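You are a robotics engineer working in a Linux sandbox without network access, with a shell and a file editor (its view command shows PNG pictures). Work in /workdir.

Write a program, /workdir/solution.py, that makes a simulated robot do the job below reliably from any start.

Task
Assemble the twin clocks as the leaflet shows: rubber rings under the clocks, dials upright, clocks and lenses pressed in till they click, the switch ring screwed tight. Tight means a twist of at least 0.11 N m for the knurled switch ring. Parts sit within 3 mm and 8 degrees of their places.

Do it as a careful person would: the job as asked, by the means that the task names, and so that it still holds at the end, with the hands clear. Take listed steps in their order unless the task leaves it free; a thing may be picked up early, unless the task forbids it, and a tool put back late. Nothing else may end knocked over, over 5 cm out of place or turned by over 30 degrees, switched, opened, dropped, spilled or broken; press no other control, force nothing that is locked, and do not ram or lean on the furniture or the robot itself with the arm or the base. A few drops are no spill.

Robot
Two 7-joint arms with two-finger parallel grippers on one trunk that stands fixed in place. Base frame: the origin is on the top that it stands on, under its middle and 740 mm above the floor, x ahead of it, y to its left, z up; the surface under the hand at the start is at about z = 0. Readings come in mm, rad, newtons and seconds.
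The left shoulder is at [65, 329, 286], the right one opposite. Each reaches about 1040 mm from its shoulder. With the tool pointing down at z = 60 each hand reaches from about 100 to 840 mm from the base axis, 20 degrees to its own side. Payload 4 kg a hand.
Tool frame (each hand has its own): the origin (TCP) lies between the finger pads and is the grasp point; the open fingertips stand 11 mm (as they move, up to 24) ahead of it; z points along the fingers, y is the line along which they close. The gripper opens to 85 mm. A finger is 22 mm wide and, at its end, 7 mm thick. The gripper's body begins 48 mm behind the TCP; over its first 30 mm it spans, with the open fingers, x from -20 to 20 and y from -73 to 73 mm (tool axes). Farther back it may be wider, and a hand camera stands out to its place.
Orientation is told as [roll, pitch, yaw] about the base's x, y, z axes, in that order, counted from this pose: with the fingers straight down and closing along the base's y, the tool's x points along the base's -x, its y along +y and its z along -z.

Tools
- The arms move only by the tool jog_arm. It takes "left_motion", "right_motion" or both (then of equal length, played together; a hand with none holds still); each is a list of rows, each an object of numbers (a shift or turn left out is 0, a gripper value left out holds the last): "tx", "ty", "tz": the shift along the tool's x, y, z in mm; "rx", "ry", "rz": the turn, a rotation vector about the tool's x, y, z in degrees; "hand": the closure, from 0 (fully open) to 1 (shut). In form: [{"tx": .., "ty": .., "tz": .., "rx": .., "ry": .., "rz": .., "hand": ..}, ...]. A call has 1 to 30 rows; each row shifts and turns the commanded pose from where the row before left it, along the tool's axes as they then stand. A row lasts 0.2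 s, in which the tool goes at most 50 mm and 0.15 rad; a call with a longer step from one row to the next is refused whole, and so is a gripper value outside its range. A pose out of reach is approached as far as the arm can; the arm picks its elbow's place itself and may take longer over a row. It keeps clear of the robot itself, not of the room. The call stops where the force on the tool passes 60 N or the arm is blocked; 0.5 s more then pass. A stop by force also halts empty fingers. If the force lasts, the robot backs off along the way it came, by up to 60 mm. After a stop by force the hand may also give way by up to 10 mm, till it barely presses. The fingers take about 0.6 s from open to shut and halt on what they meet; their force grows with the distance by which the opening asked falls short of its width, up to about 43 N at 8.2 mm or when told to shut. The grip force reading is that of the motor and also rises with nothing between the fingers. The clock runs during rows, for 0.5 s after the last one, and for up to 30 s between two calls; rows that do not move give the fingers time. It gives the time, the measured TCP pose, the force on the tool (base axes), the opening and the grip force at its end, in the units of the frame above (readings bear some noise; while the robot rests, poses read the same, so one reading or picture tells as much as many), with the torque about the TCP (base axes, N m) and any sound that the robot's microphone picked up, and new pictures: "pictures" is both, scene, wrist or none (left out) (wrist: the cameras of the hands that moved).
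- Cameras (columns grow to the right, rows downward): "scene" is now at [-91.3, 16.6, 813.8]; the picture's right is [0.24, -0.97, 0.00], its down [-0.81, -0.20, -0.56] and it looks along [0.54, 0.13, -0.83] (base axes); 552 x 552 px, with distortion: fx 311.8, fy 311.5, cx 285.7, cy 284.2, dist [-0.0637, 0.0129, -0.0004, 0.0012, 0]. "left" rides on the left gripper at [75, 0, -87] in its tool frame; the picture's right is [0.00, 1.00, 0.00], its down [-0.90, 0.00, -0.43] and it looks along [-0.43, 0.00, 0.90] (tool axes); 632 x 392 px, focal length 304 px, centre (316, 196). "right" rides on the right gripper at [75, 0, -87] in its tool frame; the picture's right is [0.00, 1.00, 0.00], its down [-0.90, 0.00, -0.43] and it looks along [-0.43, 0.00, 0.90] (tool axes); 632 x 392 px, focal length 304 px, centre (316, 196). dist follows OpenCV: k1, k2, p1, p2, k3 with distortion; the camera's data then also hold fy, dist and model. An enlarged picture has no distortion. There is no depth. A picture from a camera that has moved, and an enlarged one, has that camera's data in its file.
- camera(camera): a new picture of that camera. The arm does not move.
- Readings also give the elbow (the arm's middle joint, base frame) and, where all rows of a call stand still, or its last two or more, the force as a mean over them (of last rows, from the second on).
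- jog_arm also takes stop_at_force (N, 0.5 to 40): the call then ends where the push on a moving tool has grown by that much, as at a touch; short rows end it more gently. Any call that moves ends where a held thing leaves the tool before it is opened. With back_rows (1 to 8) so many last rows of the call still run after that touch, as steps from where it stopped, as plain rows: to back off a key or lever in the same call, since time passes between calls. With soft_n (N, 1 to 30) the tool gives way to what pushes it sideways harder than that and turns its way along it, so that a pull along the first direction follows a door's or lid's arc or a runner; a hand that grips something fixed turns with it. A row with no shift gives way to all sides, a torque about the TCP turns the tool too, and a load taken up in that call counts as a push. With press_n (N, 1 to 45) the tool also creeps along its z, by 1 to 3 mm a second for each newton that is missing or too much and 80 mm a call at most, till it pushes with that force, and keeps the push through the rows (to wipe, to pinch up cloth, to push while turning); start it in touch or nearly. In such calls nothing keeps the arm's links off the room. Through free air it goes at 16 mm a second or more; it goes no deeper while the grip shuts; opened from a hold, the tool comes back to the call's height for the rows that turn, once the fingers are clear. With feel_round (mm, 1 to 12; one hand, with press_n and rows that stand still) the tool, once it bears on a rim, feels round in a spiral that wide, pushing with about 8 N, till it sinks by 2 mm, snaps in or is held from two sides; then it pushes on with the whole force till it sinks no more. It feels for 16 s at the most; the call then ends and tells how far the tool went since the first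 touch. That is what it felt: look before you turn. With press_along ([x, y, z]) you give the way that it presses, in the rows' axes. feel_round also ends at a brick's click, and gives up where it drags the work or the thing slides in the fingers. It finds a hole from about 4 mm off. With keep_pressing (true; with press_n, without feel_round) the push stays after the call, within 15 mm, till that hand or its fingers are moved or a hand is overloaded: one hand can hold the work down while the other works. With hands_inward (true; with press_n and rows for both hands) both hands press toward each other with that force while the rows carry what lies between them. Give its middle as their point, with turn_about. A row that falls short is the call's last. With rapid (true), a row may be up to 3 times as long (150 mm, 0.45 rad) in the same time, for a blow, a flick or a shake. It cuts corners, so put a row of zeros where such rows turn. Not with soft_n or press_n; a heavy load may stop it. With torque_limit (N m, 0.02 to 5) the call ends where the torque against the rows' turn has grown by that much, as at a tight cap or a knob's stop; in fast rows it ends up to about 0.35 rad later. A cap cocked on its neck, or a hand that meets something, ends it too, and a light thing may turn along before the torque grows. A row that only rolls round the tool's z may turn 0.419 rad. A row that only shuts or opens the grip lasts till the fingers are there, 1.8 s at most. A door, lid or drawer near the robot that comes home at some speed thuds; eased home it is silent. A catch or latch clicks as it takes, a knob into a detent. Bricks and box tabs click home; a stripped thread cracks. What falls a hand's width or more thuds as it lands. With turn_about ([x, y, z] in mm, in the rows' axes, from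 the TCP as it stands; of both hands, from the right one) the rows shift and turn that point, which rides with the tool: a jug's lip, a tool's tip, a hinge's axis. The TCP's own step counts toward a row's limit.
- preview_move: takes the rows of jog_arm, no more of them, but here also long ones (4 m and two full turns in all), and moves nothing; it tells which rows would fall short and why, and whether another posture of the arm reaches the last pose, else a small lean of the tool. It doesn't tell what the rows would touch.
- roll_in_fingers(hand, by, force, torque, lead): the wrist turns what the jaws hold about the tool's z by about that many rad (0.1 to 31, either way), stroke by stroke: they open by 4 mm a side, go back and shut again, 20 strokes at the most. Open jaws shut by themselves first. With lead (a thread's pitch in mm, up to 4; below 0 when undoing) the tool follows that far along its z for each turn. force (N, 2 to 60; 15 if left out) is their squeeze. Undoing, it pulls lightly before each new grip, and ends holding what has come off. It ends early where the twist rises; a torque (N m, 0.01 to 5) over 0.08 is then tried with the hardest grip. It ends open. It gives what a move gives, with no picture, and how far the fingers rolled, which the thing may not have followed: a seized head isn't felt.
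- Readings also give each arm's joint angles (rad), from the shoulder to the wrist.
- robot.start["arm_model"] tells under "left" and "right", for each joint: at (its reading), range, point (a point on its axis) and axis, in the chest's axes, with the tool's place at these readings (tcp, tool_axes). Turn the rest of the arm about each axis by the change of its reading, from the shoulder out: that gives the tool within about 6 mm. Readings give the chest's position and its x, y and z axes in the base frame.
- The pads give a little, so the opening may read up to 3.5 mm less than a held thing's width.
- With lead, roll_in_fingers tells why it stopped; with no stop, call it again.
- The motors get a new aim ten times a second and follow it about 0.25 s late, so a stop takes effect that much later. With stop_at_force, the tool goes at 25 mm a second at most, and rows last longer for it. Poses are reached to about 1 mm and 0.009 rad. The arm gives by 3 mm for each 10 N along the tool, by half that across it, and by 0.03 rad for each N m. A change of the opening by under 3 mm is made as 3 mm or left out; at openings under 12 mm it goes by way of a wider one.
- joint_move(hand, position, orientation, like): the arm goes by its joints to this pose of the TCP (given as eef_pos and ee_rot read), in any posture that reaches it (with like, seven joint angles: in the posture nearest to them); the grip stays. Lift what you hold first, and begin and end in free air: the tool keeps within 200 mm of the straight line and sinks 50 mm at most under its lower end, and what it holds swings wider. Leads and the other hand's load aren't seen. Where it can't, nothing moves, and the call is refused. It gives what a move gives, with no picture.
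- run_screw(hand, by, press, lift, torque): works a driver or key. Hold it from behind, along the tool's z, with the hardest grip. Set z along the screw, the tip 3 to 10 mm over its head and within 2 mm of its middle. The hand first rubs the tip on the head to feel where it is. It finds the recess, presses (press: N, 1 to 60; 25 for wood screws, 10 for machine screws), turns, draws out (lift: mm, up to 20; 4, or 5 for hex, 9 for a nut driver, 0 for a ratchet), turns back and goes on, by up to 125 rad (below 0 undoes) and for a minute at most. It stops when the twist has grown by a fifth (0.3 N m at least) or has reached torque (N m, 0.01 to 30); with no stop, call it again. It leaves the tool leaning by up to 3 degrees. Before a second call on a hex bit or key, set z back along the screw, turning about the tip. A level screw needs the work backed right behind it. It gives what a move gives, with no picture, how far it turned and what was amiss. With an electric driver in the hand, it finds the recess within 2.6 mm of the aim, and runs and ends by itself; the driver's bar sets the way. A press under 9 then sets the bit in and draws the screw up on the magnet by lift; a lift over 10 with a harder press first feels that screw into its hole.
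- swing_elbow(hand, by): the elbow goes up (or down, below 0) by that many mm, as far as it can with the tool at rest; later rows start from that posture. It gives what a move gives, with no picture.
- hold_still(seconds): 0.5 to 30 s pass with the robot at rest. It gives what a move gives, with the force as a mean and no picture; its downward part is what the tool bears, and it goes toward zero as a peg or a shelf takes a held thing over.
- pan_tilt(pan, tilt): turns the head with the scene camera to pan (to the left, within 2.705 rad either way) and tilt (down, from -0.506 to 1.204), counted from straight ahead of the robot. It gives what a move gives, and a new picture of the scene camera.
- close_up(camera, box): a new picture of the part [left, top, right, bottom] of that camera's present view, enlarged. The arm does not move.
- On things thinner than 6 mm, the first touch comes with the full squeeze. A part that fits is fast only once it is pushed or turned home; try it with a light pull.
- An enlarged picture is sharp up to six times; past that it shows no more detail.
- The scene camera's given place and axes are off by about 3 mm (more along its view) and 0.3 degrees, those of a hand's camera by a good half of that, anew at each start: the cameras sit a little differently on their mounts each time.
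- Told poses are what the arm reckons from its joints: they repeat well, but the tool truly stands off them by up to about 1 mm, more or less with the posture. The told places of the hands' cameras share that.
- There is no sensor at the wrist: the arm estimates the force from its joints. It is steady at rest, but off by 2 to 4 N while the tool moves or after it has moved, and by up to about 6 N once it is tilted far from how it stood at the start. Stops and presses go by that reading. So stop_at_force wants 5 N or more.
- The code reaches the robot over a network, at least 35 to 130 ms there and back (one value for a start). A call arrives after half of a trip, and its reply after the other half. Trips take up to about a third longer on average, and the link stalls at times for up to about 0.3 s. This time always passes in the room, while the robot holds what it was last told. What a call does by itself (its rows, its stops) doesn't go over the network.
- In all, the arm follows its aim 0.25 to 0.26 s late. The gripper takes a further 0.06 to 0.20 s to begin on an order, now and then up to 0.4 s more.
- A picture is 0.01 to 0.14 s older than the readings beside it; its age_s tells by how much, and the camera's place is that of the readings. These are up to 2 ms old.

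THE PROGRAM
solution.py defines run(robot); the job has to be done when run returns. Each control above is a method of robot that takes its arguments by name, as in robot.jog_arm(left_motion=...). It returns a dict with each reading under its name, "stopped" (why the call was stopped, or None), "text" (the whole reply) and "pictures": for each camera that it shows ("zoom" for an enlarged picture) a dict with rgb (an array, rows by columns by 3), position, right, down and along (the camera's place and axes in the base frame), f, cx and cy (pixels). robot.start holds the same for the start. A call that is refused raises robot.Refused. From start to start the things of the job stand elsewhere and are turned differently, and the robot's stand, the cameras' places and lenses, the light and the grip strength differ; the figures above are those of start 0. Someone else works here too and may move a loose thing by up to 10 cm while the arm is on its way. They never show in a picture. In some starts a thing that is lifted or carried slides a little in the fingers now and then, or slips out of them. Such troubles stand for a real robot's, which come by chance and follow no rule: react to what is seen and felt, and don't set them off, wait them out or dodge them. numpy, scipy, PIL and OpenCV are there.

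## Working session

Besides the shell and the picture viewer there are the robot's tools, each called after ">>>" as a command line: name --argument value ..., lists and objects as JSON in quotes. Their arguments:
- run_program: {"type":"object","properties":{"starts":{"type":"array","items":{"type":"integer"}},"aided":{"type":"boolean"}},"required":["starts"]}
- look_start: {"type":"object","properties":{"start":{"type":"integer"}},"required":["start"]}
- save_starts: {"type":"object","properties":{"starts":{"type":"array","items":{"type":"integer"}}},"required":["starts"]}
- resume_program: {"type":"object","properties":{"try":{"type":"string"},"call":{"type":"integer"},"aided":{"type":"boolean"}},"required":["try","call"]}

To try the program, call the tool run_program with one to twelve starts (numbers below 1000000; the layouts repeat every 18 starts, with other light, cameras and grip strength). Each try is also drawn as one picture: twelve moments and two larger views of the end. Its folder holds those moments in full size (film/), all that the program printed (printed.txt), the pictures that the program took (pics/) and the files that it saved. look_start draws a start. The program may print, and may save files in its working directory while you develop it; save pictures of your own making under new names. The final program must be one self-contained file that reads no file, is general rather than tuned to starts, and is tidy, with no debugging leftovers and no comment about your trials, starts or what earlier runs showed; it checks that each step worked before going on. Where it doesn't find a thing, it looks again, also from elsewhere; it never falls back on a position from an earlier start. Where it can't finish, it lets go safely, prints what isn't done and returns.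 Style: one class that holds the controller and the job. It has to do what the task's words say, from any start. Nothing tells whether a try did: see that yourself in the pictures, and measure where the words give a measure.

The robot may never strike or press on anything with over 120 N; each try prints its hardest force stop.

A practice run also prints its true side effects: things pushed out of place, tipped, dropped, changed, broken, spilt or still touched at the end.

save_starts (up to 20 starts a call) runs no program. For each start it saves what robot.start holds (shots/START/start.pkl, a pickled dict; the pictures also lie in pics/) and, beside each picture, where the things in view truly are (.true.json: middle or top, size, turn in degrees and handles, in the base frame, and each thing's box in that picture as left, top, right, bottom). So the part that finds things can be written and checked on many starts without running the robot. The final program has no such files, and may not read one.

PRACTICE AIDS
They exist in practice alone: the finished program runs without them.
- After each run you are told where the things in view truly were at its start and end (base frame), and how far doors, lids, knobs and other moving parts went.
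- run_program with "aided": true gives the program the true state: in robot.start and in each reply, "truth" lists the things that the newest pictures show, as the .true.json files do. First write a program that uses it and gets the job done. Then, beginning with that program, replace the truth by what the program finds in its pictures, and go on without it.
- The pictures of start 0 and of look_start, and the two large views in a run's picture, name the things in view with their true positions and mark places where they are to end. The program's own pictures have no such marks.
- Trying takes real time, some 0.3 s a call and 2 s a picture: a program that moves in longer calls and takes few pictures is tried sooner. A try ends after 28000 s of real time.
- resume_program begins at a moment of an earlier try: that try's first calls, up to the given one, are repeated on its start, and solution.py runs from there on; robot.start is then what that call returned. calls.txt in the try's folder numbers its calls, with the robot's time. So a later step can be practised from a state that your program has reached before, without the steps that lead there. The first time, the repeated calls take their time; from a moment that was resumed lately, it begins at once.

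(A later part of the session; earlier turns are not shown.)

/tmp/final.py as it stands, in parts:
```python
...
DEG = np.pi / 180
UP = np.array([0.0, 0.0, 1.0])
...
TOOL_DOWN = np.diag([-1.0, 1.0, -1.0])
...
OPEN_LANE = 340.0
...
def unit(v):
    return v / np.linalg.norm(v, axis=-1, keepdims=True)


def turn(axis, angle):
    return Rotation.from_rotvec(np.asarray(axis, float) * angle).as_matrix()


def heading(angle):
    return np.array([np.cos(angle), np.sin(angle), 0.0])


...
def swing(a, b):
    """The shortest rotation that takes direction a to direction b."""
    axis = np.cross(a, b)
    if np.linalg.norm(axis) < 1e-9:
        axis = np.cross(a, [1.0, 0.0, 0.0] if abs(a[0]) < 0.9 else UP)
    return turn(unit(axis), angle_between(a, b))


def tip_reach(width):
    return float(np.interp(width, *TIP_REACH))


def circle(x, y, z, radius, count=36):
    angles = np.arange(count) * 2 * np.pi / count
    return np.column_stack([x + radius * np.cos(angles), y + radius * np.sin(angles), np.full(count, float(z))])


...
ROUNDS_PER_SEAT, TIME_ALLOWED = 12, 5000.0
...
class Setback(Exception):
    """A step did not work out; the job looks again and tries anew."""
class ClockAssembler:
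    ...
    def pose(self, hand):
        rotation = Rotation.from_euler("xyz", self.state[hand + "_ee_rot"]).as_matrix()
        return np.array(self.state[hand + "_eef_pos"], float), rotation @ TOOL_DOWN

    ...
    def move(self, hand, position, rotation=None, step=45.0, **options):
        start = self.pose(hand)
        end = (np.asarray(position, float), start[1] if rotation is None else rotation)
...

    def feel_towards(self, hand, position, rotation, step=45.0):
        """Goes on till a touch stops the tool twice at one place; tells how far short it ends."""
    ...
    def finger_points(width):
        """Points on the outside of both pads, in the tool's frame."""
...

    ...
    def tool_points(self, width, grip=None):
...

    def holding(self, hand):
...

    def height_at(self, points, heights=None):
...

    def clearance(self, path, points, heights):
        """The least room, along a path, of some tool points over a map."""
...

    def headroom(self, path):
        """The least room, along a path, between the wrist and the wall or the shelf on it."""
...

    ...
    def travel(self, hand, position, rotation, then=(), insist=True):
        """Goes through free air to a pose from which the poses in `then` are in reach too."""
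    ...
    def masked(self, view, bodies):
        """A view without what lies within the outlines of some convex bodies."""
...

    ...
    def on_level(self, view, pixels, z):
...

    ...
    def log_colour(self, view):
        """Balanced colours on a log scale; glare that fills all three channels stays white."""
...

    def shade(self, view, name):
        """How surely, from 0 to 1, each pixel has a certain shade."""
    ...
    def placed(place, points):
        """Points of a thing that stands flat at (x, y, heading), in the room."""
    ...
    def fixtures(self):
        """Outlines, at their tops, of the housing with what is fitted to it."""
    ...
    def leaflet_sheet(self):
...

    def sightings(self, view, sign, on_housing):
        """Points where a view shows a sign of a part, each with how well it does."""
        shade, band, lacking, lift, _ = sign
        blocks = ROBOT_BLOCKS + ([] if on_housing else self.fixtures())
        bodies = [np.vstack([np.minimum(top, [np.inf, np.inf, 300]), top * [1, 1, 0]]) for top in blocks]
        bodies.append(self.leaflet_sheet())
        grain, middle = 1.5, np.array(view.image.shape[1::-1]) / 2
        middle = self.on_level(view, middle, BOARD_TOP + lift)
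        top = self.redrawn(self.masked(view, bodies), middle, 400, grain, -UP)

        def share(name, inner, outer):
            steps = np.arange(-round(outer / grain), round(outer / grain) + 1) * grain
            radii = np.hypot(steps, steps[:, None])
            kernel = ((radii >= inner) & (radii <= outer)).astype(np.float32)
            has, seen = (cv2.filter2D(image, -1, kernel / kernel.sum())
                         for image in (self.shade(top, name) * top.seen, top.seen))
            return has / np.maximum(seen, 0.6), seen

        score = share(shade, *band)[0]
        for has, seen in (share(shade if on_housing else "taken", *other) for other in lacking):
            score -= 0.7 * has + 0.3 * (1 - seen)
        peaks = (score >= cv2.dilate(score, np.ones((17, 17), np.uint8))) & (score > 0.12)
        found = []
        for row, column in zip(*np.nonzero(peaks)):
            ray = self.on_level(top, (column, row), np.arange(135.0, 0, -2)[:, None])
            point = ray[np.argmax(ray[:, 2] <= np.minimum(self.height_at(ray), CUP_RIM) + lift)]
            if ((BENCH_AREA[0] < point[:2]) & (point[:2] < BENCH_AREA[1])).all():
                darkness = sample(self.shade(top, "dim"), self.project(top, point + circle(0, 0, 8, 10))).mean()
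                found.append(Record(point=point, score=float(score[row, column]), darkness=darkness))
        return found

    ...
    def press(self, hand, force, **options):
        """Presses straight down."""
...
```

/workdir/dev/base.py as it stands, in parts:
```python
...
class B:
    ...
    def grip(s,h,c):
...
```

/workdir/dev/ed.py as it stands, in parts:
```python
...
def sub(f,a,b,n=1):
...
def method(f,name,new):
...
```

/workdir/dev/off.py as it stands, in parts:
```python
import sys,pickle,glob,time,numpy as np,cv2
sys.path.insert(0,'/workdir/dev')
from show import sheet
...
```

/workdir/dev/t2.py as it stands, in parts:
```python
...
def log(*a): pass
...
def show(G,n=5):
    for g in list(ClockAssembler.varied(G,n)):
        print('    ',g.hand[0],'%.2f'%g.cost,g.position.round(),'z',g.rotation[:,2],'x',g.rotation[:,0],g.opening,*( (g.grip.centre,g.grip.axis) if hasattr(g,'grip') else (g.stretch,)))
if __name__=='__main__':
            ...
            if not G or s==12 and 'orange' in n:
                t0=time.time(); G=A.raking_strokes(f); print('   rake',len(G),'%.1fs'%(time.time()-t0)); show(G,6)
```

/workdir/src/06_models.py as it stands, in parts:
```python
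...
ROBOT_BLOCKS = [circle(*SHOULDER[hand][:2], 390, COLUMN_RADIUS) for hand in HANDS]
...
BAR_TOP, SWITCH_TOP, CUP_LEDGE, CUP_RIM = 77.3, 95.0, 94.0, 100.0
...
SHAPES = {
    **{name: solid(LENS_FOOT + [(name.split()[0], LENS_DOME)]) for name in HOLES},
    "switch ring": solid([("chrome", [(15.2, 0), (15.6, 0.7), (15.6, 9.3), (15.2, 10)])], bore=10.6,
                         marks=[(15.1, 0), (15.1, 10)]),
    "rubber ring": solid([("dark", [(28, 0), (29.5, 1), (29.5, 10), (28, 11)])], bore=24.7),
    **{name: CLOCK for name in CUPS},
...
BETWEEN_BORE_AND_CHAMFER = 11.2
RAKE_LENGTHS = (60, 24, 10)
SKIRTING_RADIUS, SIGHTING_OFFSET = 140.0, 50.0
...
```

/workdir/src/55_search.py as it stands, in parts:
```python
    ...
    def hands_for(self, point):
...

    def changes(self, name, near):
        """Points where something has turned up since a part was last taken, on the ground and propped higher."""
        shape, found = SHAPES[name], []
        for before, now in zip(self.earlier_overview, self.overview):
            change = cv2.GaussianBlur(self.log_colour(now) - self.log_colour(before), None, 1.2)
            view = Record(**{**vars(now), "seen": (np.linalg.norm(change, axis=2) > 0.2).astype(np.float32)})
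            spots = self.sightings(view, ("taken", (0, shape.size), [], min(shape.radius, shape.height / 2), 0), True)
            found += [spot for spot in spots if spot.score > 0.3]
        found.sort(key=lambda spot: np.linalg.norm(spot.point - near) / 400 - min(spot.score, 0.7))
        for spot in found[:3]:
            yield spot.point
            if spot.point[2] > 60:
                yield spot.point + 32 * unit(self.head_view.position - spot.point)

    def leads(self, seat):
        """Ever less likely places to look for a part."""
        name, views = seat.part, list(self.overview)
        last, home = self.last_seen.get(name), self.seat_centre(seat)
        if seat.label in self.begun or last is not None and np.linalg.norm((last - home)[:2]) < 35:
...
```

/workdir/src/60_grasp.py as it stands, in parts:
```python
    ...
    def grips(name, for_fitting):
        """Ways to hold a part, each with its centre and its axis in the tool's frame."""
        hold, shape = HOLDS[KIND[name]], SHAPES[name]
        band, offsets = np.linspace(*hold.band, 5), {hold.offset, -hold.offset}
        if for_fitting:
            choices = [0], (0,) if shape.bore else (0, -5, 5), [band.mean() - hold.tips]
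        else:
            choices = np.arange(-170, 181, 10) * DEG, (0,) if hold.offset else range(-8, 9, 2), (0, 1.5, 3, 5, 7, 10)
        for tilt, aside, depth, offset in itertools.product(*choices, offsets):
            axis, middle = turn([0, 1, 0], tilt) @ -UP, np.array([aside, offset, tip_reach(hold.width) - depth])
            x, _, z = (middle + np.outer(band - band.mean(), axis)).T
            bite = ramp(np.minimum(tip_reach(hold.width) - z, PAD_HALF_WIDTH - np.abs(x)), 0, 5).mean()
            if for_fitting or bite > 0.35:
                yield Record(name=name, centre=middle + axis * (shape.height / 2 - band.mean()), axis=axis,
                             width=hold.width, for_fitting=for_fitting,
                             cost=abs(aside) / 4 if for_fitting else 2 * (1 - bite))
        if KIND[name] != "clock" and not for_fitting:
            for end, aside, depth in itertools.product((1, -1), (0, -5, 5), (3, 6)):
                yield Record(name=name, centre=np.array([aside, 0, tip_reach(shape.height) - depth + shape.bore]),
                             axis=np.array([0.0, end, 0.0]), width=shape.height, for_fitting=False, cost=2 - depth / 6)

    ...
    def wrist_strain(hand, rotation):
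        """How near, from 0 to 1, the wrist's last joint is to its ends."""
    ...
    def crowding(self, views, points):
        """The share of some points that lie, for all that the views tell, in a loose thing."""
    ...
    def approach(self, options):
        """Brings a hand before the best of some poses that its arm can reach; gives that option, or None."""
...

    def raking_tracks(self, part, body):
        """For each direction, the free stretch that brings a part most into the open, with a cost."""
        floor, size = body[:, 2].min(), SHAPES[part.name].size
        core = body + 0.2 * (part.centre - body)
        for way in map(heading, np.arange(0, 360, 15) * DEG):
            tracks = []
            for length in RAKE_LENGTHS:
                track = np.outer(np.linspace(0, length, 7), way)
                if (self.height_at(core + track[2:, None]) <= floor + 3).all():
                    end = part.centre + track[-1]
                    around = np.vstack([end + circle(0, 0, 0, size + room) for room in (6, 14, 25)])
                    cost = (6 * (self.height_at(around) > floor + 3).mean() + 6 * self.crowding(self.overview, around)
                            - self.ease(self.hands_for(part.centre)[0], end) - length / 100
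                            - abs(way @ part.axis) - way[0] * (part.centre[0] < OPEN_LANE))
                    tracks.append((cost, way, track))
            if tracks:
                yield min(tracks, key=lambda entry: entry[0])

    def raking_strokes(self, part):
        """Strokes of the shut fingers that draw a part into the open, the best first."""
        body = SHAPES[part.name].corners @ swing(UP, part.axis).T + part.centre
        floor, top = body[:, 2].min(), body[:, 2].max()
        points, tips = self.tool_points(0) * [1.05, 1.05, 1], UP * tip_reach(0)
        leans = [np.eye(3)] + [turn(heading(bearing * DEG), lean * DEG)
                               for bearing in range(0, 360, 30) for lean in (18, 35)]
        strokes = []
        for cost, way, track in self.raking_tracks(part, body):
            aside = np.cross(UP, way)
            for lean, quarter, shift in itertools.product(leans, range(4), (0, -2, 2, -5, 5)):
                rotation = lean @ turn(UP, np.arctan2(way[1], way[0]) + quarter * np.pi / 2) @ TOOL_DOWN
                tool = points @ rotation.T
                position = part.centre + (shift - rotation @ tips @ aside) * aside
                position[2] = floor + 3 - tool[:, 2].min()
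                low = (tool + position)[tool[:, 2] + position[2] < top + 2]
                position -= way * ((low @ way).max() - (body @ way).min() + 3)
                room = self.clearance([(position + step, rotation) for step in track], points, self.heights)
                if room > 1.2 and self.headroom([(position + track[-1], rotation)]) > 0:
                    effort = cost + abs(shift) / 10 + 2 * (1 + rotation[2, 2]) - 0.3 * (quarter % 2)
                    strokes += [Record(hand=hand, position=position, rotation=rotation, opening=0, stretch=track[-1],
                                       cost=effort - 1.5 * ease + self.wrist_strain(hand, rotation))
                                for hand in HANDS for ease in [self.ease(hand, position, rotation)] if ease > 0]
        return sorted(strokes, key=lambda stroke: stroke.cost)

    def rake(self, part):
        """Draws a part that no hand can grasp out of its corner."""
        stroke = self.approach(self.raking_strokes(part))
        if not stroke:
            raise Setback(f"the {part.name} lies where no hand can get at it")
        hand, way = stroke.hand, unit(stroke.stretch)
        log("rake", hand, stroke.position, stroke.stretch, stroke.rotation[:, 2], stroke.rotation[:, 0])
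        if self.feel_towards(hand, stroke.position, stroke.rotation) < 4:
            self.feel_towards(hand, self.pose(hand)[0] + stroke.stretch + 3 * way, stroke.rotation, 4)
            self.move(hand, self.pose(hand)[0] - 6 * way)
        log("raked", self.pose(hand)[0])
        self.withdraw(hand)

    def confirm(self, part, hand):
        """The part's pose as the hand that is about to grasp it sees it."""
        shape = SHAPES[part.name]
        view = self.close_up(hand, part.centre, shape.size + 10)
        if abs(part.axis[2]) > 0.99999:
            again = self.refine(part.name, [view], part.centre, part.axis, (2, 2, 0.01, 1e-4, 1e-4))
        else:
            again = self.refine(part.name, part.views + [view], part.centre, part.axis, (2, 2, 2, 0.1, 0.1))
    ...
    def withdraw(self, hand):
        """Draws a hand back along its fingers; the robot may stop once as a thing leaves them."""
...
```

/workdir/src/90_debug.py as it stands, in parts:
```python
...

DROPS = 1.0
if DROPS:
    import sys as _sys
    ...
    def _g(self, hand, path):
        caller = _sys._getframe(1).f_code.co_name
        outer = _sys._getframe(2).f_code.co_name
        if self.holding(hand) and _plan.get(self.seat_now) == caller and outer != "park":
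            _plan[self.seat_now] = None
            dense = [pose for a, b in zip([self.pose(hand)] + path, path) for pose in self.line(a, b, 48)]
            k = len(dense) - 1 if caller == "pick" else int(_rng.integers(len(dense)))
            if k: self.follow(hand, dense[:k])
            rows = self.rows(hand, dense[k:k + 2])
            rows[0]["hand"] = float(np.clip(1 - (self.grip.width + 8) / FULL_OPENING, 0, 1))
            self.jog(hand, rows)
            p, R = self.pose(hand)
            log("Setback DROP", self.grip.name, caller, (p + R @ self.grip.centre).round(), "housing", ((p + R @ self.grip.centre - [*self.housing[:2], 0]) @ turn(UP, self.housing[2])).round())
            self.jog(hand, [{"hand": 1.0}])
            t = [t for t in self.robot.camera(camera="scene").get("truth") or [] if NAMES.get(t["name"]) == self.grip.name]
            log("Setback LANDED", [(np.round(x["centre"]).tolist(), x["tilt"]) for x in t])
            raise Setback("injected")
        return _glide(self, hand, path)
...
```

```bash
cd /workdir && python - <<'E'
import sys
sys.path.insert(0,'/workdir/dev')
from ed import sub, method
sub('06_models.py','RAKE_LENGTHS = (60, 24, 10)','RAKE_LENGTHS = (60, 30, 20, 10)')
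method('60_grasp.py','raking_tracks','''
    def confinement(self, point, size, floor):
        """A cost for what would stand round a part at a point: on all sides, and on its two most open ones."""
        around = np.stack([point + circle(0, 0, 0, size + room) for room in (2, 8, 14, 25)])
        blocked = self.height_at(around) > floor + 3
        opposite = blocked[:3].reshape(6, -1).mean(0)
        most_open = np.mean([np.roll(opposite, steps) for steps in range(5)], 0).min()
        return 6 * (blocked.mean() + most_open + self.crowding(self.overview, around[3]))

    def raking_tracks(self, part, body):
        """For each direction, the free stretch that brings a part most into the open, with a cost."""
        floor, hand = body[:, 2].min(), self.hands_for(part.centre)[0]
        core = body + 0.2 * (part.centre - body)
        for way in map(heading, np.arange(0, 360, 15) * DEG):
            tracks = []
            for length in RAKE_LENGTHS:
                track = np.outer(np.linspace(0, length, 7), way)
                if (self.height_at(core + track[2:, None]) <= floor + 3).all():
                    end = part.centre + track[-1]
                    cost = (self.confinement(end, SHAPES[part.name].size, floor) - self.ease(hand, end) - length / 100
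                            - 0.5 * abs(way @ part.axis) - way[0] * (part.centre[0] < OPEN_LANE - 150))
                    tracks.append((cost, way, track))
            if tracks:
                yield min(tracks, key=lambda entry: entry[0])

    def raking_starts(self, body, way, rotation):
        """Where the shut fingers may begin to move a body: behind it, or on its top; each with a cost."""
        tool, tips = self.finger_points(0) @ rotation.T, rotation @ UP * tip_reach(0)
        floor, top, aside = body[:, 2].min(), body[:, 2].max(), np.cross(UP, way)
        middle = (body.min(0) + body.max(0)) / 2
        for shift in (0, -5, 5):
            position = np.r_[(middle + (shift - tips @ aside) * aside)[:2], floor + 3 - tool[:, 2].min()]
            low = (tool + position)[tool[:, 2] + position[2] < top + 2]
            yield abs(shift) / 10, position - way * ((low @ way).max() - (body @ way).min() + 3), False
        yield 0.7, np.r_[(middle - tips)[:2], top - 1 - tool[:, 2].min()], True
''')
method('60_grasp.py','raking_strokes','''
    def raking_strokes(self, part):
        """Strokes of the shut fingers that draw a part into the open, the best first."""
        body = SHAPES[part.name].corners @ swing(UP, part.axis).T + part.centre
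        points = self.tool_points(0) * [1.05, 1.05, 1]
        leans = [np.eye(3)] + [turn(heading(bearing * DEG), lean * DEG)
                               for bearing in range(0, 360, 30) for lean in (18, 35)]
        strokes = []
        for (cost, way, track), lean, quarter in itertools.product(self.raking_tracks(part, body), leans, range(4)):
            rotation = lean @ turn(UP, np.arctan2(way[1], way[0]) + quarter * np.pi / 2) @ TOOL_DOWN
            for extra, position, on_top in self.raking_starts(body, way, rotation):
                room = self.clearance([(position + step, rotation) for step in track], points, self.heights)
                if room > 1.2 and self.headroom([(position + track[-1], rotation)]) > 0:
                    effort = cost + extra + 2 * (1 + rotation[2, 2]) - 0.3 * (quarter % 2)
                    strokes += [Record(hand=hand, position=position, rotation=rotation, opening=0, stretch=track[-1],
                                       on_top=on_top, cost=effort - 1.5 * ease + self.wrist_strain(hand, rotation))
                                for hand in HANDS for ease in [self.ease(hand, position, rotation)] if ease > 0]
        return sorted(strokes, key=lambda stroke: stroke.cost)
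''')
method('60_grasp.py','rake','''
    def rake(self, part):
        """Draws a part that no hand can grasp out of its corner."""
        stroke = self.approach(self.raking_strokes(part))
        if not stroke:
            raise Setback(f"the {part.name} lies where no hand can get at it")
        hand, rotation, way = stroke.hand, stroke.rotation, unit(stroke.stretch)
        log("rake", hand, stroke.position, stroke.stretch, stroke.on_top, rotation[:, 2], rotation[:, 0])
        arrived = self.feel_towards(hand, stroke.position, rotation) < 4
        if arrived and stroke.on_top:
            self.press(hand, 7)
            self.move(hand, self.pose(hand)[0] + stroke.stretch, rotation, 3,
                      press_n=7, press_along=(-UP @ rotation).tolist())
        elif arrived:
            self.feel_towards(hand, self.pose(hand)[0] + stroke.stretch + 3 * way, rotation, 4)
            self.move(hand, self.pose(hand)[0] - 6 * way)
        log("raked", self.pose(hand)[0])
        self.last_seen[part.name] = part.centre + stroke.stretch
        self.withdraw(hand)
''')
method('55_search.py','changes','''
    def changes(self, name, near):
        """Points where something has turned up since a part was last taken: on the ground, and propped higher."""
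        shape, points = SHAPES[name], []
        for before, now in zip(self.earlier_overview, self.overview):
            change = np.linalg.norm(cv2.GaussianBlur(self.log_colour(now) - self.log_colour(before), None, 1.2), axis=2)
            new = (change > 0.2) * self.shade(now, "taken") * self.masked(now, self.blocking(True)).seen > 0.5
            patches = cv2.morphologyEx(new.astype(np.uint8), cv2.MORPH_CLOSE, np.ones((7, 7), np.uint8))
            _, _, stats, middles = cv2.connectedComponentsWithStats(patches)
            for area, pixel in zip(stats[1:, cv2.CC_STAT_AREA], middles[1:]):
                point = self.grounded(now, pixel, min(shape.radius, shape.height / 2))
                if area * (np.linalg.norm(point - now.position) / now.focal) ** 2 > 0.2 * shape.area:
                    points.append(point)
        for point in sorted(points, key=lambda point: np.linalg.norm(point - near))[:4]:
            yield point
            if point[2] > 60:
                yield point + 32 * unit(self.head_view.position - point)
''')
sub('45_survey.py','''    def sightings(self, view, sign, on_housing):''','''    def blocking(self, on_housing):
        """Bodies in whose outlines no part is looked for."""
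        blocks = ROBOT_BLOCKS + ([] if on_housing else self.fixtures())
        bodies = [np.vstack([np.minimum(top, [np.inf, np.inf, 300]), top * [1, 1, 0]]) for top in blocks]
        return bodies + [self.leaflet_sheet()]

    def grounded(self, view, pixel, lift):
        """The point that shows at a pixel, if it is so far over the map."""
        ray = self.on_level(view, pixel, np.arange(135.0, 0, -2)[:, None])
        return ray[np.argmax(ray[:, 2] <= np.minimum(self.height_at(ray), CUP_RIM) + lift)]

    def sightings(self, view, sign, on_housing):''')
sub('45_survey.py','''        blocks = ROBOT_BLOCKS + ([] if on_housing else self.fixtures())
        bodies = [np.vstack([np.minimum(top, [np.inf, np.inf, 300]), top * [1, 1, 0]]) for top in blocks]
        bodies.append(self.leaflet_sheet())
''','')
sub('45_survey.py','self.masked(view, bodies)','self.masked(view, self.blocking(on_housing))')
sub('45_survey.py','''            ray = self.on_level(top, (column, row), np.arange(135.0, 0, -2)[:, None])
            point = ray[np.argmax(ray[:, 2] <= np.minimum(self.height_at(ray), CUP_RIM) + lift)]
''','''            point = self.grounded(top, (column, row), lift)
''')
E
sed -i 's/(g.stretch,)/(g.stretch,g.on_top)/' dev/t2.py; python final.py /tmp/final.py; cd dev; python t9.py | grep -v "^   True 0\|^   False 0"; python t2.py 12 | tail -8
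```

```text
1953 lines; long: []
debug left: []
attrs never read: set()
[319.01  50.03   0.  ]
033_start301 switch ring [array([338.,  42.,  69.]), array([322.,  41.,  97.]), array([338.,  42.,  69.]), array([322.,  40.,  97.])] 0.1
033_start304 rubber ring [array([354.,  60.,  69.]), array([337.,  58.,  96.]), array([353.,  59.,  69.]), array([336.,  58.,  96.])] 0.1
033_start307 rubber ring [array([367.,  60.,  69.]), array([350.,  58.,  96.]), array([368.,  60.,  69.]), array([351.,  58.,  96.]), array([325.,  31.,  69.]), array([309.,  31.,  97.]), array([317.,  30.,  81.]), array([301.,  29., 109.])] 0.1
033_start307 orange lens [array([315.,  24.,  85.]), array([300.,  24., 113.]), array([315.,  24.,  85.]), array([300.,  24., 113.])] 0.1
switch ring (13, -9, 69) (0, 0, 1)
   rake 782 0.7s
     l 5.01 [332.  41.  97.] z [ 0.  0. -1.] x [ 0.26 -0.97  0.  ] 0 [28.98  7.76  0.  ] True
     r 5.01 [332.  41.  97.] z [ 0.  0. -1.] x [-0.26  0.97  0.  ] 0 [28.98  7.76  0.  ] True
     l 5.11 [338.  45.  99.] z [-0.27 -0.15 -0.95] x [ 0.27 -0.96  0.08] 0 [28.98  7.76  0.  ] True
switch ring (15, 0, 69) (0, 0, 1)
   False 8 1.2s
     r 10.52 [330.  50.  91.] z [ 0.  0. -1.] x [ 1. -0.  0.] 39 [ 4.    0.   21.91] [ 0.  0. -1.]
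switch ring (13, 20, 69) (0, 0, -1)
   rake 140 0.3s
     r 6.43 [332.  70.  97.] z [ 0.  0. -1.] x [-0.5   0.87  0.  ] 0 [ 15.   -25.98   0.  ] True
     l 6.43 [332.  70.  97.] z [ 0.  0. -1.] x [ 0.5  -0.87  0.  ] 0 [ 15.   -25.98   0.  ] True
     r 6.43 [332.  70.  97.] z [ 0.  0. -1.] x [ 0.5  -0.87  0.  ] 0 [ 15.   -25.98   0.  ] True
orange lens (6, -27, 73) (0.25, 0.97, -0.03)
   rake 548 0.5s
     r 4.86 [326.  49.  91.] z [ 0.  0. -1.] x [0. 1. 0.] 0 [ -0. -20.   0.] False
     l 4.86 [326.  49.  91.] z [ 0.  0. -1.] x [-0. -1.  0.] 0 [ -0. -20.   0.] False
     r 4.96 [326.  43.  93.] z [ 0.    0.31 -0.95] x [0.   0.95 0.31] 0 [ -0. -20.   0.] False
orange lens (6, -5, 73) (0.25, 0.97, -0.03)
   rake 1944 1.1s
     l 5.02 [325.  45. 105.] z [ 0.  0. -1.] x [ 0.26 -0.97  0.  ] 0 [28.98  7.76  0.  ] True
     r 5.02 [325.  45. 105.] z [ 0.  0. -1.] x [-0.26  0.97  0.  ] 0 [28.98  7.76  0.  ] True
     l 5.12 [325.  37. 108.] z [ 0.    0.31 -0.95] x [ 0.26 -0.92 -0.3 ] 0 [28.98  7.76  0.  ] True
blue lens (45, 0, 73) (0.5, 0.86, 0)
   rake 1282 0.7s
     l -1.65 [344.  50.  91.] z [ 0.  0. -1.] x [-0. -1.  0.] 0 [60.  0.  0.] False
     r -1.65 [344.  50.  91.] z [ 0.  0. -1.] x [0. 1. 0.] 0 [60.  0.  0.] False
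     l -1.55 [349.  50.  92.] z [-0.31  0.   -0.95] x [-0. -1.  0.] 0 [60.  0.  0.] False
blue lens (5, 45, 76) (0, 0, 1)
   rake 256 0.4s
     l -1.21 [324.  72.  91.] z [ 0.  0. -1.] x [-0. -1.  0.] 0 [ 0. 60.  0.] False
     r -1.21 [324.  72.  91.] z [ 0.  0. -1.] x [0. 1. 0.] 0 [ 0. 60.  0.] False
     l -1.11 [324.  65.  93.] z [ 0.    0.31 -0.95] x [-0.   -0.95 -0.31] 0 [ 0. 60.  0.] False
rubber ring (32, 3, 92) (0.55, 0.8, -0.24)
   False 296 0.7s
     r 5.14 [359.  53. 123.] z [ 0.57 -0.39 -0.72] x [ 0.46  0.88 -0.12] 23.7 [  0.   -27.    17.22] [0.98 0.   0.17]
rubber ring (35, 4, 108) (0.1, 0, 1)
   True 56 0.0s
     r 0.02 [337.  35. 134.] z [-0.1  0.  -1. ] x [-0.7   0.71  0.07] 23.7 [ 0.   27.   24.72] [ 0.  0. -1.]
rubber ring (24, -7, 88) (-0.5, 0.3, 0.8)
   True 4 0.0s
     r 0.44 [354.  52. 122.] z [ 0.51 -0.3  -0.81] x [ 0.1   0.95 -0.29] 23.7 [  0.   -27.    24.72] [ 0.  0. -1.]
     r -4.10 [  7. 275.  29.] z [ 0.5   0.29 -0.82] x [ 0.79 -0.55  0.29] 0 [ 51.96 -30.     0.  ] False
12 blue lens [131.0, 284.0, 12.0] [130.93 283.23  12.  ] [0. 0. 1.]
   True 0 0.0s
   False 192 1.7s
     r 0.29 [128. 286.  30.] z [-0.13  0.12 -0.98] x [ 0.72 -0.67 -0.17] 34.6 [ 6.43  0.   16.82] [-0.17  0.   -0.98]
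     r 0.30 [128. 285.  30.] z [-0.15  0.08 -0.98] x [ 0.87 -0.46 -0.17] 34.6 [ 6.43  0.   16.82] [-0.17  0.   -0.98]
     r 0.30 [128. 284.  30.] z [-0.17  0.04 -0.98] x [ 0.96 -0.22 -0.17] 34.6 [ 6.43  0.   16.82] [-0.17  0.   -0.98]
     r 0.38 [129. 286.  30.] z [-0.09  0.15 -0.98] x [ 0.52 -0.84 -0.17] 34.6 [ 6.43  0.   16.82] [-0.17  0.   -0.98]
```

```bash
cd /workdir && python - <<'E'
import sys
sys.path.insert(0,'/workdir/dev')
from ed import sub, method
sub('60_grasp.py','''        return 6 * (blocked.mean() + most_open + self.crowding(self.overview, around[3]))''','''        return 6 * (blocked.mean() + most_open + (floor < 30) * self.crowding(self.overview, around[3]))''')
sub('55_search.py','np.linalg.norm(point - near))[:4]','np.linalg.norm(point - near))[:6]')
sub('60_grasp.py','''            if for_fitting or bite > 0.35:''','''            if for_fitting or bite > 0.35 and not (hold.offset and abs(axis[0]) > np.sin(52 * DEG)):''')
s=open('src/90_debug.py').read()
s=s.replace('''        if self.holding(hand) and _plan.get''','''        if TRENCH and caller == "pick" and self.holding(hand) and _plan.get(self.seat_now) and "clock" not in self.grip.name:
            _glide(self, hand, path)
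            R = self.pose(hand)[1]
            spot = self.placed(self.housing, [_rng.uniform(3, 25), _rng.uniform(-22, 22), 122 + SHAPES[self.grip.name].height / 2])
            if self.travel(hand, spot - R @ self.grip.centre, R):
                _plan[self.seat_now] = "pick"
                path = [self.pose(hand)]
            else: return
        elif TRENCH: return _glide(self, hand, path)
        if self.holding(hand) and _plan.get''').replace("DROPS = 1.0\n","DROPS, TRENCH = 1.0, True\nif DROPS: ROUNDS_PER_SEAT = 8\n")
open('src/90_debug.py','w').write(s)
E
python final.py /tmp/final.py; sh build.sh; cd dev; python t9.py | grep -v "^   True 0\|^   False 0" | sed -n '6,30p' | grep -v "^     l"
```

```text
1953 lines; long: []
debug left: []
attrs never read: set()
switch ring (13, -9, 69) (0, 0, 1)
   rake 810 0.7s
     r 0.03 [332.  41.  97.] z [ 0.  0. -1.] x [ 0.5  -0.87  0.  ] 0 [17.32 10.    0.  ] True
     r 0.03 [332.  41.  97.] z [ 0.  0. -1.] x [-0.5   0.87  0.  ] 0 [17.32 10.    0.  ] True
switch ring (15, 0, 69) (0, 0, 1)
   False 8 1.2s
     r 10.52 [330.  50.  91.] z [ 0.  0. -1.] x [ 1. -0.  0.] 39 [ 4.    0.   21.91] [ 0.  0. -1.]
switch ring (13, 20, 69) (0, 0, -1)
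   rake 140 0.3s
     r 0.43 [332.  70.  97.] z [ 0.  0. -1.] x [-0.5   0.87  0.  ] 0 [ 15.   -25.98   0.  ] True
     r 0.43 [332.  70.  97.] z [ 0.  0. -1.] x [ 0.5  -0.87  0.  ] 0 [ 15.   -25.98   0.  ] True
orange lens (6, -27, 73) (0.25, 0.97, -0.03)
   rake 548 0.5s
     r -0.49 [326.  23. 105.] z [ 0.  0. -1.] x [ 0.97 -0.26  0.  ] 0 [ 7.76 28.98  0.  ] True
     r -0.41 [326.  23. 105.] z [ 0.  0. -1.] x [-0.97  0.26  0.  ] 0 [ 7.76 28.98  0.  ] True
orange lens (6, -5, 73) (0.25, 0.97, -0.03)
   rake 1944 1.1s
     r -0.44 [325.  45. 105.] z [ 0.  0. -1.] x [ 0.71 -0.71  0.  ] 0 [14.14 14.14  0.  ] True
     r -0.44 [325.  45. 105.] z [ 0.  0. -1.] x [-0.71  0.71  0.  ] 0 [14.14 14.14  0.  ] True
blue lens (45, 0, 73) (0.5, 0.86, 0)
   rake 1178 0.8s
```

>>> run_program --starts '[302,304]' --aided true

```text
start 302: the program ran to its end; ended at 1667 s after 1082 calls; force stops 0; side effects: none; picture: runs/034_start302/film.png
truly, at the start (base frame, mm): clock housing middle [269.0, 50.0, 59.0], turned -90.0 degrees; rubber mounting ring middle [278.0, 297.0, 24.0], turned -8.0 degrees; rubber mounting ring middle [311.0, 193.0, 24.0], turned -90.0 degrees; green lamp lens middle [169.0, 211.0, 30.0], turned 70.0 degrees; orange lamp lens middle [211.0, 195.0, 30.0], turned -90.0 degrees; blue lamp lens middle [187.0, 291.0, 30.0], turned 26.0 degrees; black speedometer middle [316.0, -175.0, 42.0], turned -70.0 degrees; white rev counter middle [316.0, -95.0, 42.0], turned -115.0 degrees; knurled switch ring middle [216.0, -130.0, 23.0], turned -90.0 degrees; clocks leaflet middle [527.0, -56.0, 133.0], turned -82.0 degrees; clock parts board middle [271.0, 50.0, 13.0], turned -90.0 degrees; yellow duster middle [309.0, -493.0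, 22.0], its own corners [[368.0, -470.0, 5.0], [415.0, -534.0, 17.0], [259.0, -435.0, 43.0], [304.0, -403.0, 1.0]], 20% lying open
truly, at the end (base frame, mm): clock housing middle [269.0, 50.0, 59.0], turned -90.0 degrees; rubber mounting ring middle [270.0, 50.0, 82.0], turned -42.0 degrees; rubber mounting ring middle [311.0, 193.0, 24.0], turned -90.0 degrees; green lamp lens middle [254.0, 86.0, 79.0], turned -168.0 degrees; orange lamp lens middle [253.0, 50.0, 79.0], turned -138.0 degrees; blue lamp lens middle [253.0, 14.0, 79.0], turned 159.0 degrees; black speedometer middle [316.0, -175.0, 42.0], turned -70.0 degrees; white rev counter middle [316.0, -95.0, 42.0], turned -115.0 degrees; knurled switch ring middle [202.0, 50.0, 91.0], turned -24.0 degrees; yellow duster middle [309.0, -493.0, 22.0], its own corners [[368.0, -470.0, 5.0], [415.0, -534.0, 17.0], [259.0, -435.0, 43.0], [304.0, -403.0, 1.0]], 20% lying open; water tub middle [466.0, 550.0, 28.0], turned -90.0 degrees
Not done: rubber ring under the black clock, rubber ring under the white clock, black clock, white clock. Last hindrance: the rubber ring lies where no hand can get at it.

start 304: the program ran to its end; ended at 1788 s after 1307 calls; force stops 0; side effects: none; picture: runs/034_start304/film.png
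truly, at the start (base frame, mm): clock housing middle [319.0, 50.0, 59.0], turned -90.0 degrees; rubber mounting ring middle [422.0, 280.0, 24.0], turned 111.0 degrees; rubber mounting ring middle [361.0, 193.0, 24.0], turned -90.0 degrees; green lamp lens middle [261.0, 240.0, 30.0], turned -90.0 degrees; orange lamp lens middle [261.0, 195.0, 30.0], turned -90.0 degrees; blue lamp lens middle [200.0, 250.0, 12.0], turned -90.0 degrees; black speedometer middle [366.0, -175.0, 42.0], turned -70.0 degrees; white rev counter middle [366.0, -95.0, 42.0], turned -115.0 degrees; knurled switch ring middle [266.0, -130.0, 23.0], turned -90.0 degrees; clocks leaflet middle [586.0, 97.0, 133.0], turned -89.0 degrees; clock parts board middle [321.0, 50.0, 13.0], turned -90.0 degrees
truly, at the end (base frame, mm): clock housing middle [319.0, 50.0, 59.0], turned -90.0 degrees; rubber mounting ring middle [369.0, 100.0, 100.0], turned 170.0 degrees; rubber mounting ring middle [369.0, 0.0, 100.0], turned -101.0 degrees; green lamp lens middle [392.0, 52.0, 73.0], turned 114.0 degrees; orange lamp lens middle [303.0, 50.0, 79.0], turned -90.0 degrees; blue lamp lens middle [328.0, 29.0, 73.0], turned -48.0 degrees; black speedometer middle [369.0, 100.0, 95.0], turned -90.0 degrees; white rev counter middle [369.0, 0.0, 95.0], turned -91.0 degrees; knurled switch ring middle [252.0, 50.0, 91.0], turned -86.0 degrees; yellow duster middle [359.0, -493.0, 22.0], its own corners [[418.0, -470.0, 5.0], [465.0, -534.0, 17.0], [309.0, -435.0, 43.0], [354.0, -403.0, 1.0]], 20% lying open; water tub middle [516.0, 550.0, 28.0], turned -90.0 degrees
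Not done: green lens, blue lens. Last hindrance: injected.
```

```bash
cd /workdir && cat > dev/sum2.sh <<'E'
for d in /workdir/runs/$1*/; do echo "== $(basename $d)"; grep -E "^(-----|Setback|set down|rake |Traceback)" $d/log.txt | sed -E 's/ arm was stopped on its way: stopped in/:/; s/the commanded.*//; /injected/d; s/tool z.*axis/ax/; s/(True|False) .*/\1/' | cut -c1-105 | awk '/^-----/{printf "[%s %d] ", $2, $NF; next}{printf "\n   %s ", $0}' | sed 's/Setback//' | uniq; echo; done | awk '{k=$0; sub(/\[[a-z]+ [0-9]+\].*/,"",k); if(k==p){n++} else {if(n)print "     x" n; n=0; print}; p=k}'
E
sh dev/sum2.sh 034
```

```text
== 034_start302
[green 41] 
    DROP green lens pick [278.  30. 134.] housing [  8. -21. 134.] 
    LANDED [([287.0, 67.0, 76.0], 180)] [green 75] 
   rake right [287.37  67.17 110.49] [ 10.   -17.32   0.  ] True [green 110] 
   rake left [275.02  48.74  91.13] [60.  0.  0.] False [green 146] 
   rake left [274.98  48.98  91.17] [60.  0.  0.] False [green 241] 
   set down at [203.47 -76.16  47.77] ax [-0.5   0.87 -0.  ] [green 379] 
   set down at [ 209.45 -207.42   42.14] ax [0. 0. 1.] [green 432] [orange 473] 
    DROP orange lens pick [289.  53. 134.] housing [ 19.   3. 134.] 
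    LANDED [([289.0, 51.0, 76.0], 0)] [orange 506] 
   : the fingers met something on their way to the orange lens  [orange 540] [blue 580] 
    DROP blue lens pick [280.  45. 134.] housing [ 10.  -5. 134.] 
    LANDED [([291.0, 44.0, 73.0], 94)] [blue 620] 
   rake left [291.37  43.14 105.93] [57.96 15.53  0.  ] True [blue 662] 
   rake left [299.01  40.78 106.88] [57.96 15.53  0.  ] True [blue 694] 
   rake left [299.36  40.9  106.91] [57.96 15.53  0.  ] True [blue 773] 
   rake left [298.77  40.67 106.91] [57.96 15.53  0.  ] True [blue 873] 
   set down at [ 234.53 -185.97   48.42] ax [0. 0. 1.] [blue 912] [switch 953] 
    DROP switch ring pick [290.  38. 126.] housing [ 19. -11. 126.] 
    LANDED [([276.0, 67.0, 77.0], 145)] [switch 990] 
   rake left [276.48  67.06 112.5 ] [ 21.21 -21.21   0.  ] True [switch 1034] 
   rake left [282.45  67.59  97.1 ] [ 21.21 -21.21   0.  ] True [switch 1076] 
   rake left [299.    50.31  97.1 ] [60.  0.  0.] True [switch 1119] 
   rake left [330.76  49.46  90.15] [60.  0.  0.] False [switch 1193] 
   set down at [ 227.15 -104.53   45.27] ax [0. 0. 1.] [switch 1238] [rubber 1372] 
    DROP rubber ring pick [279.  51. 129.] housing [  9.   2. 129.] 
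    LANDED [([270.0, 50.0, 82.0], 27), ([311.0, 193.0, 24.0], 0)] [rubber 1409] 
   : the rubber ring lies where no hand can get at it  [rubber 1424] 
     x14

== 034_start304
[green 43] 
    DROP green lens pick [330.  45. 133.] housing [ 11.  -5. 133.] 
    LANDED [([353.0, 59.0, 73.0], 70)] [green 75] 
   rake left [353.59  58.4  107.48] [ 57.96 -15.53   0.  ] True [green 114] 
   : no green lens is to be seen  [green 235] 
     x5
    DROP orange lens pick [327.  52. 134.] housing [  8.   2. 134.] 
    LANDED [([325.0, 52.0, 76.0], 0)] [orange 859] [blue 902] 
    DROP blue lens pick [344.  45. 135.] housing [ 24.  -5. 135.] 
    LANDED [([344.0, 43.0, 76.0], 0)] [blue 940] 
   : the fingers met something on their way to the blue lens  [blue 966] 
     x6
    DROP switch ring pick [340.  58. 126.] housing [ 21.   8. 126.] 
    LANDED [([338.0, 56.0, 77.0], 41)] [switch 1150] 
   rake left [337.75  55.74 114.07] [ 9.66 -2.59  0.  ] True [switch 1198] 
   : the fingers met something on their way to the switch ring  [switch 1236] 
     x2
   rake left [341.23  57.    97.1 ] [ 7.07 -7.07  0.  ] True [switch 1352] 
   : the fingers met something on their way to the switch ring  [switch 1375] [rubber 1531] 
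    DROP rubber ring pick [343.  54. 127.] housing [ 23.   4. 127.] 
    LANDED [([345.0, 52.0, 105.0], 7), ([361.0, 193.0, 24.0], 0)] [rubber 1566] [rubber 1625] 
    DROP rubber ring pick [327.  69. 127.] housing [  8.  19. 127.] 
    LANDED [([369.0, 101.0, 100.0], 0), ([312.0, 75.0, 97.0], 31)] [rubber 1660] [black 1700] [white 1744] 
```

```bash
cd /workdir && f=runs/034_start302/log.txt; sed -n '/^----- green lens 75/,/^----- green lens 379/p' $f | grep -vE "objection|^survey|^track|^options|^width|no route|unfold" | sed 's/stopped in row.*//' | cut -c1-150 | head -40; echo; sed -n '/^----- blue lens 620/,/^----- blue lens 694/p' $f | grep -vE "objection|^survey|^track|^options|^width|no route|unfold" | sed 's/stopped in row.*//' | cut -c1-150; sed -n '/^----- rubber ring under the black clock 1409/,+6p' $f | cut -c1-150
```

```text
----- green lens 75.0
examine green lens [287.44  67.33  73.  ] -> [287.37  67.17  75.36] [-0.01  0.   -1.  ] [ 0.77  0.2   0.44 -0.08  0.62 -0.04]
rake right [287.37  67.17 110.49] [ 10.   -17.32   0.  ] True [ 0.  0. -1.] [-0.5   0.87  0.  ]
   touch [-0.87 -0.27  1.81] [-1.2, -1.1, 0.6] 
press 7 {} [286.8  66.9 112.2] [ -0.29   0.17 -59.93] [-3.8, -3.2, 6.9] []
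raked [298.3  49.1 108.4]
----- green lens 110.3
examine green lens [292.    56.19  73.  ] -> [296.26  49.13  73.28] [-0.62  0.77 -0.11] [0.61 0.43 0.56 0.29 0.66 0.3 ]
rake left [275.02  48.74  91.13] [60.  0.  0.] False [ 0.  0. -1.] [-0. -1.  0.]
   touch [-0.32  1.06  5.17] [-1.3, -0.5, 0.7] 
   touch [-0.12  0.96  5.17] [-1.3, -1.0, 0.3] 
raked [274.9  49.7  96.3]
----- green lens 146.7
examine green lens [356.26  49.13  73.28] -> [375.29  29.95  83.47] [ 0.02 -1.    0.06] [ 0.04 -0.2   0.08  0.08]
examine green lens [287.05  52.16  79.  ] -> [296.21  49.38  73.22] [-0.59  0.8  -0.1 ] [0.64 0.39 0.64 0.31 0.69 0.29]
rake left [274.98  48.98  91.17] [60.  0.  0.] False [ 0.  0. -1.] [-0. -1.  0.]
   touch [-0.08  1.22  4.83] [-0.7, 0.8, 1.6] 
   touch [0.12 0.82 4.93] [-0.1, -0.7, 0.1] 
raked [275.1  49.8  96.1]
----- green lens 241.5
examine green lens [231.76 538.13   9.  ] -> [251.14 557.51  30.88] [ 0.  0. -1.] [ 0.   -0.1   0.   -0.08]
examine green lens [ 49.44 463.51   9.  ] -> [ 68.8  482.84  30.85] [ 0.  0. -1.] [-0.   -0.17 -0.   -0.09]
examine green lens [356.21  49.38  73.22] -> [375.35  30.    83.17] [ 0.03 -1.    0.09] [ 0.04 -0.22  0.07 -0.06]
examine green lens [286.59  52.39  79.  ] -> [296.03  49.87  73.1 ] [-0.59  0.81 -0.06] [0.62 0.44 0.6  0.25 0.66 0.3 ]
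grasp right [ 5.5   0.   21.36] [ 1.  0. -0.] tool z [ 0.24  0.11 -0.96] x [-0.59  0.81 -0.06] 25.6 14.38
confirm [-0.01 -0.05  0.06] [0.62 0.37] 0.2
closed 18.0 42.0 [-1.4, -0.3, -0.4]
in hand [-0.32 -0.22  0.01] [0.54 0.51] lower [ 0.02 -0.02  4.45] 0.45
   TRUE [-0.85 -0.41 -0.14] tilt 93 yaw -45.0
set down at [203.47 -76.16  47.77] tool z [-0.22 -0.13 -0.97] axis [-0.5   0.87 -0.  ]
landed [ 0.83  0.26 -0.07]
----- green lens 379.7

----- blue lens 620.2
examine blue lens [290.68  42.47  73.  ] -> [290.93  43.61  73.73] [-0.88 -0.47 -0.06] [0.67 0.45 0.66 0.29 0.64 0.34]
rake left [291.37  43.14 105.93] [57.96 15.53  0.  ] True [ 0.  0. -1.] [0.97 0.26 0.  ]
press 7 {} [291.9  42.8 106. ] [   0.29    0.   -165.01] [-0.1, 0.4, 7.2] []
raked [349.   57.9  88.3]
----- blue lens 662.0
examine blue lens [292.63  41.23  73.  ] -> [298.63  40.89  73.48] [-0.76 -0.57  0.3 ] [0.74 0.51 0.69 0.44 0.62 0.26]
rake left [299.01  40.78 106.88] [57.96 15.53  0.  ] True [ 0.  0. -1.] [0.97 0.26 0.  ]
   touch [ 0.79 -0.38 11.02] [0.2, -0.4, -0.3] 
   touch [ 0.49 -0.18 10.92] [0.3, -0.5, -0.2] 
raked [299.5  40.6 117.8]
----- blue lens 694.1
----- rubber ring under the black clock 1409.9
survey [-0.56  0.88 -0.  ] 0.87
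examine rubber ring [262.65  49.02  95.  ] -> [270.54  50.14  82.22] [0.44 0.01 0.9 ] [0.67 0.56 0.77 0.5  0.66 0.47]
options 0 []
options 0 []
options 0 []
Setback: the rubber ring lies where no hand can get at it 
```

```bash
cd /workdir && f=runs/034_start304/log.txt; sed -n '/^----- green lens 75/,/^----- green lens 235/p' $f | grep -vE "objection|^survey|^track|^options|^width|no route|unfold" | sed 's/stopped in row.*//' | cut -c1-150 | head -24; echo; sed -n '/^----- blue lens 940/,/^----- switch/p' $f | grep -E "^(examine|grasp|down|confirm)" | sed 's/stopped in row.*//' | cut -c1-150 | head -16; echo; sed -n '/^----- switch ring 1198/,/^----- rubber/p' $f | grep -E "^(examine|grasp|down|rake)" | cut -c1-150
```

```text
----- green lens 75.5
examine green lens [352.59  60.06  73.  ] -> [354.    58.94  73.98] [ 0.84 -0.45  0.32] [ 0.63  0.33  0.71  0.32  0.42 -0.02]
rake left [353.59  58.4  107.48] [ 57.96 -15.53   0.  ] True [ 0.  0. -1.] [ 0.97 -0.26  0.  ]
   touch [0.31 0.3  9.72] [-0.9, 0.3, 0.6] 
   touch [ 0.51 -0.2   9.52] [-0.2, 0.0, -0.4] 
raked [354.1  58.2 117. ]
----- green lens 114.8
examine green lens [411.96  43.41  73.98] -> [431.52  23.14  95.89] [ 0.41 -0.15 -0.9 ] [ 0.   -0.1   0.01 -0.06]
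examine green lens [355.59  52.    79.  ] -> [354.15  58.56  73.66] [ 0.82 -0.45  0.35] [ 0.58  0.35  0.3  -0.09  0.03 -0.47]
examine green lens [303.1   85.79  79.  ] -> [302.34  86.18  68.53] [-0.04 -0.01 -1.  ] [ 0.25  0.01  0.26 -0.09]
examine green lens [463.99 473.33  11.  ] -> [444.3  453.03  32.72] [ 0.3   0.18 -0.94] [ 0.   -0.14  0.04 -0.11]
examine green lens [383.65 197.44  29.  ] -> [378.65 178.16  17.79] [-0.42 -0.14 -0.9 ] [ 0.06  0.05 -0.   -0.  ]
examine green lens [424.86 299.01  29.  ] -> [442.39 293.91  18.65] [ 0.29 -0.16 -0.94] [ 0.08  0.03 -0.01 -0.  ]
examine green lens [394.42 270.51  29.  ] -> [402.39 270.49  14.78] [ 0.42 -0.14 -0.9 ] [-0.03 -0.08  0.02  0.15]
examine green lens [421.97 249.38  29.  ] -> [441.04 269.63  24.26] [ 0.35  0.83 -0.43] [0.05 0.07 0.17 0.11]
Setback: no green lens is to be seen 
----- green lens 235.8

examine blue lens [346.17  47.57  73.  ] -> [343.57  42.74  76.  ] [-0.  0.  1.] [0.62 0.46 0.72 0.46]
grasp right [ 0.    0.   24.36] [ 0.  0. -1.] tool z [ 0. -0. -1.] x [-0.53  0.85 -0.  ] 34.6 4.92
confirm [ 0.41 -0.03  0.  ] [0.75 0.49] 0.0
down [-0.07  0.59  4.34] [1.4, 2.0, 9.7]
examine blue lens [353.44  59.54  73.  ] -> [343.1   42.91  76.  ] [-0. -0.  1.] [0.57 0.48 0.73 0.5 ]
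grasp right [ 0.    0.   24.36] [ 0.  0. -1.] tool z [ 0.  0. -1.] x [-0.62  0.79 -0.  ] 34.6 6.93
confirm [ 0.9 -0.1  0. ] [0.76 0.5 ] 0.0
down [0.3  0.59 4.14] [-0.3, 0.0, 7.4]
examine blue lens [343.1   42.91  76.  ] -> [343.63  42.79  76.  ] [-0.  0.  1.] [0.75 0.49 0.5  0.44]
grasp right [-5.    0.   24.36] [ 0.  0. -1.] tool z [ 0. -0. -1.] x [-0.09  1.   -0.  ] 34.6 6.88
confirm [ 0.32  0.01 -0.  ] [0.77 0.48] 0.0
down [0.68 0.51 3.74] [2.7, -1.7, 7.0]
examine blue lens [346.24  63.97  73.  ] -> [344.2   43.63  76.  ] [-0.  0.  1.] [0.65 0.47 0.39 0.39]
grasp right [ 0.    0.   24.36] [ 0.  0. -1.] tool z [ 0. -0. -1.] x [-0.48  0.88 -0.  ] 34.6 8.02
confirm [ 0.02 -0.74  0.  ] [0.75 0.5 ] 0.0
down [0.77 0.91 3.74] [0.3, 0.9, 5.2]

examine switch ring [389.86  51.79  77.  ] -> [381.4   63.34  85.38] [ 0.31 -0.95  0.02] [0.26 0.37 0.56 0.36 0.13 0.42]
examine switch ring [341.51  42.91  69.  ] -> [344.99  55.98  69.  ] [ 0. -0.  1.] [0.31 0.4  0.79 0.45]
grasp right [-4.    0.   21.91] [ 0.  0. -1.] tool z [-0.  0. -1.] x [0.37 0.93 0.  ] 39 10.26
down [-0.01  0.83  7.89] [-0.1, 0.5, 3.7]
examine switch ring [389.55  56.28  77.  ] -> [381.1   63.31  84.88] [ 0.34 -0.94  0.02] [0.32 0.37 0.59 0.35 0.16 0.43]
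examine switch ring [371.4  42.8  69. ] -> [381.64  47.    25.05] [0.35 0.93 0.07] [0.35 0.39 0.16 0.45 0.02 0.42]
examine switch ring [354.28  41.3   95.99] -> [344.35  56.09  69.  ] [ 0. -0.  1.] [0.78 0.43 0.36 0.4 ]
grasp right [-6.    0.   21.91] [ 0.  0. -1.] tool z [-0.  0. -1.] x [0.53 0.85 0.  ] 39 12.29
down [2.41 1.05 5.09] [0.2, 1.0, 9.6]
examine switch ring [389.93  53.46  77.  ] -> [374.38  65.88  71.54] [-0.31  0.95  0.03] [0.27 0.39 0.25 0.37 0.19 0.46]
examine switch ring [331.76  57.73  69.  ] -> [342.31  56.48  69.  ] [0. 0. 1.] [0.48 0.37 0.68 0.44]
grasp right [-6.    0.   21.91] [ 0.  0. -1.] tool z [-0. -0. -1.] x [ 0.53  0.85 -0.  ] 39 13.3
down [ 0.04 -0.92  2.99] [0.1, -0.5, 8.5]
examine switch ring [376.88  49.32  69.  ] -> [379.25  62.58  86.38] [ 0.34 -0.94  0.02] [0.34 0.36 0.52 0.35 0.19 0.46]
examine switch ring [359.62  47.59  95.89] -> [341.23  57.    69.  ] [-0. -0.  1.] [0.6  0.41 0.38 0.33]
rake left [341.23  57.    97.1 ] [ 7.07 -7.07  0.  ] True [ 0.  0. -1.] [-0.71 -0.71  0.  ]
raked [348.5  48.7  97.7]
examine switch ring [342.9   53.29  69.  ] -> [346.99  50.01  69.  ] [-0.  0.  1.] [0.7  0.41 0.52 0.34]
grasp right [ 0.    0.   20.41] [ 0.  0. -1.] tool z [ 0. -0. -1.] x [ 0.05  1.   -0.  ] 39 14.56
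down [-0.08  0.43  4.99] [-1.4, 1.5, 0.6]
examine switch ring [369.49  36.2  107.  ] -> [350.26  14.21  90.7 ] [ 0.81 -0.59  0.01] [0.23 0.4  0.19 0.41 0.31 0.47]
examine switch ring [384.66  48.2   77.  ] -> [380.58  63.32  64.3 ] [ 0.25 -0.97  0.03] [0.41 0.37 0.24 0.36 0.12 0.45]
examine switch ring [370.12  48.23  95.71] -> [365.84  70.95  78.07] [ 0.04 -1.    0.01] [0.18 0.47 0.21 0.45 0.58 0.37]
examine switch ring [346.99  50.01  69.  ] -> [346.95  50.28  69.  ] [ 0. -0.  1.] [0.72 0.44 0.41 0.38]
grasp right [ 0.    0.   20.41] [ 0.  0. -1.] tool z [-0.  0. -1.] x [0.01 1.   0.  ] 39 14.77
```

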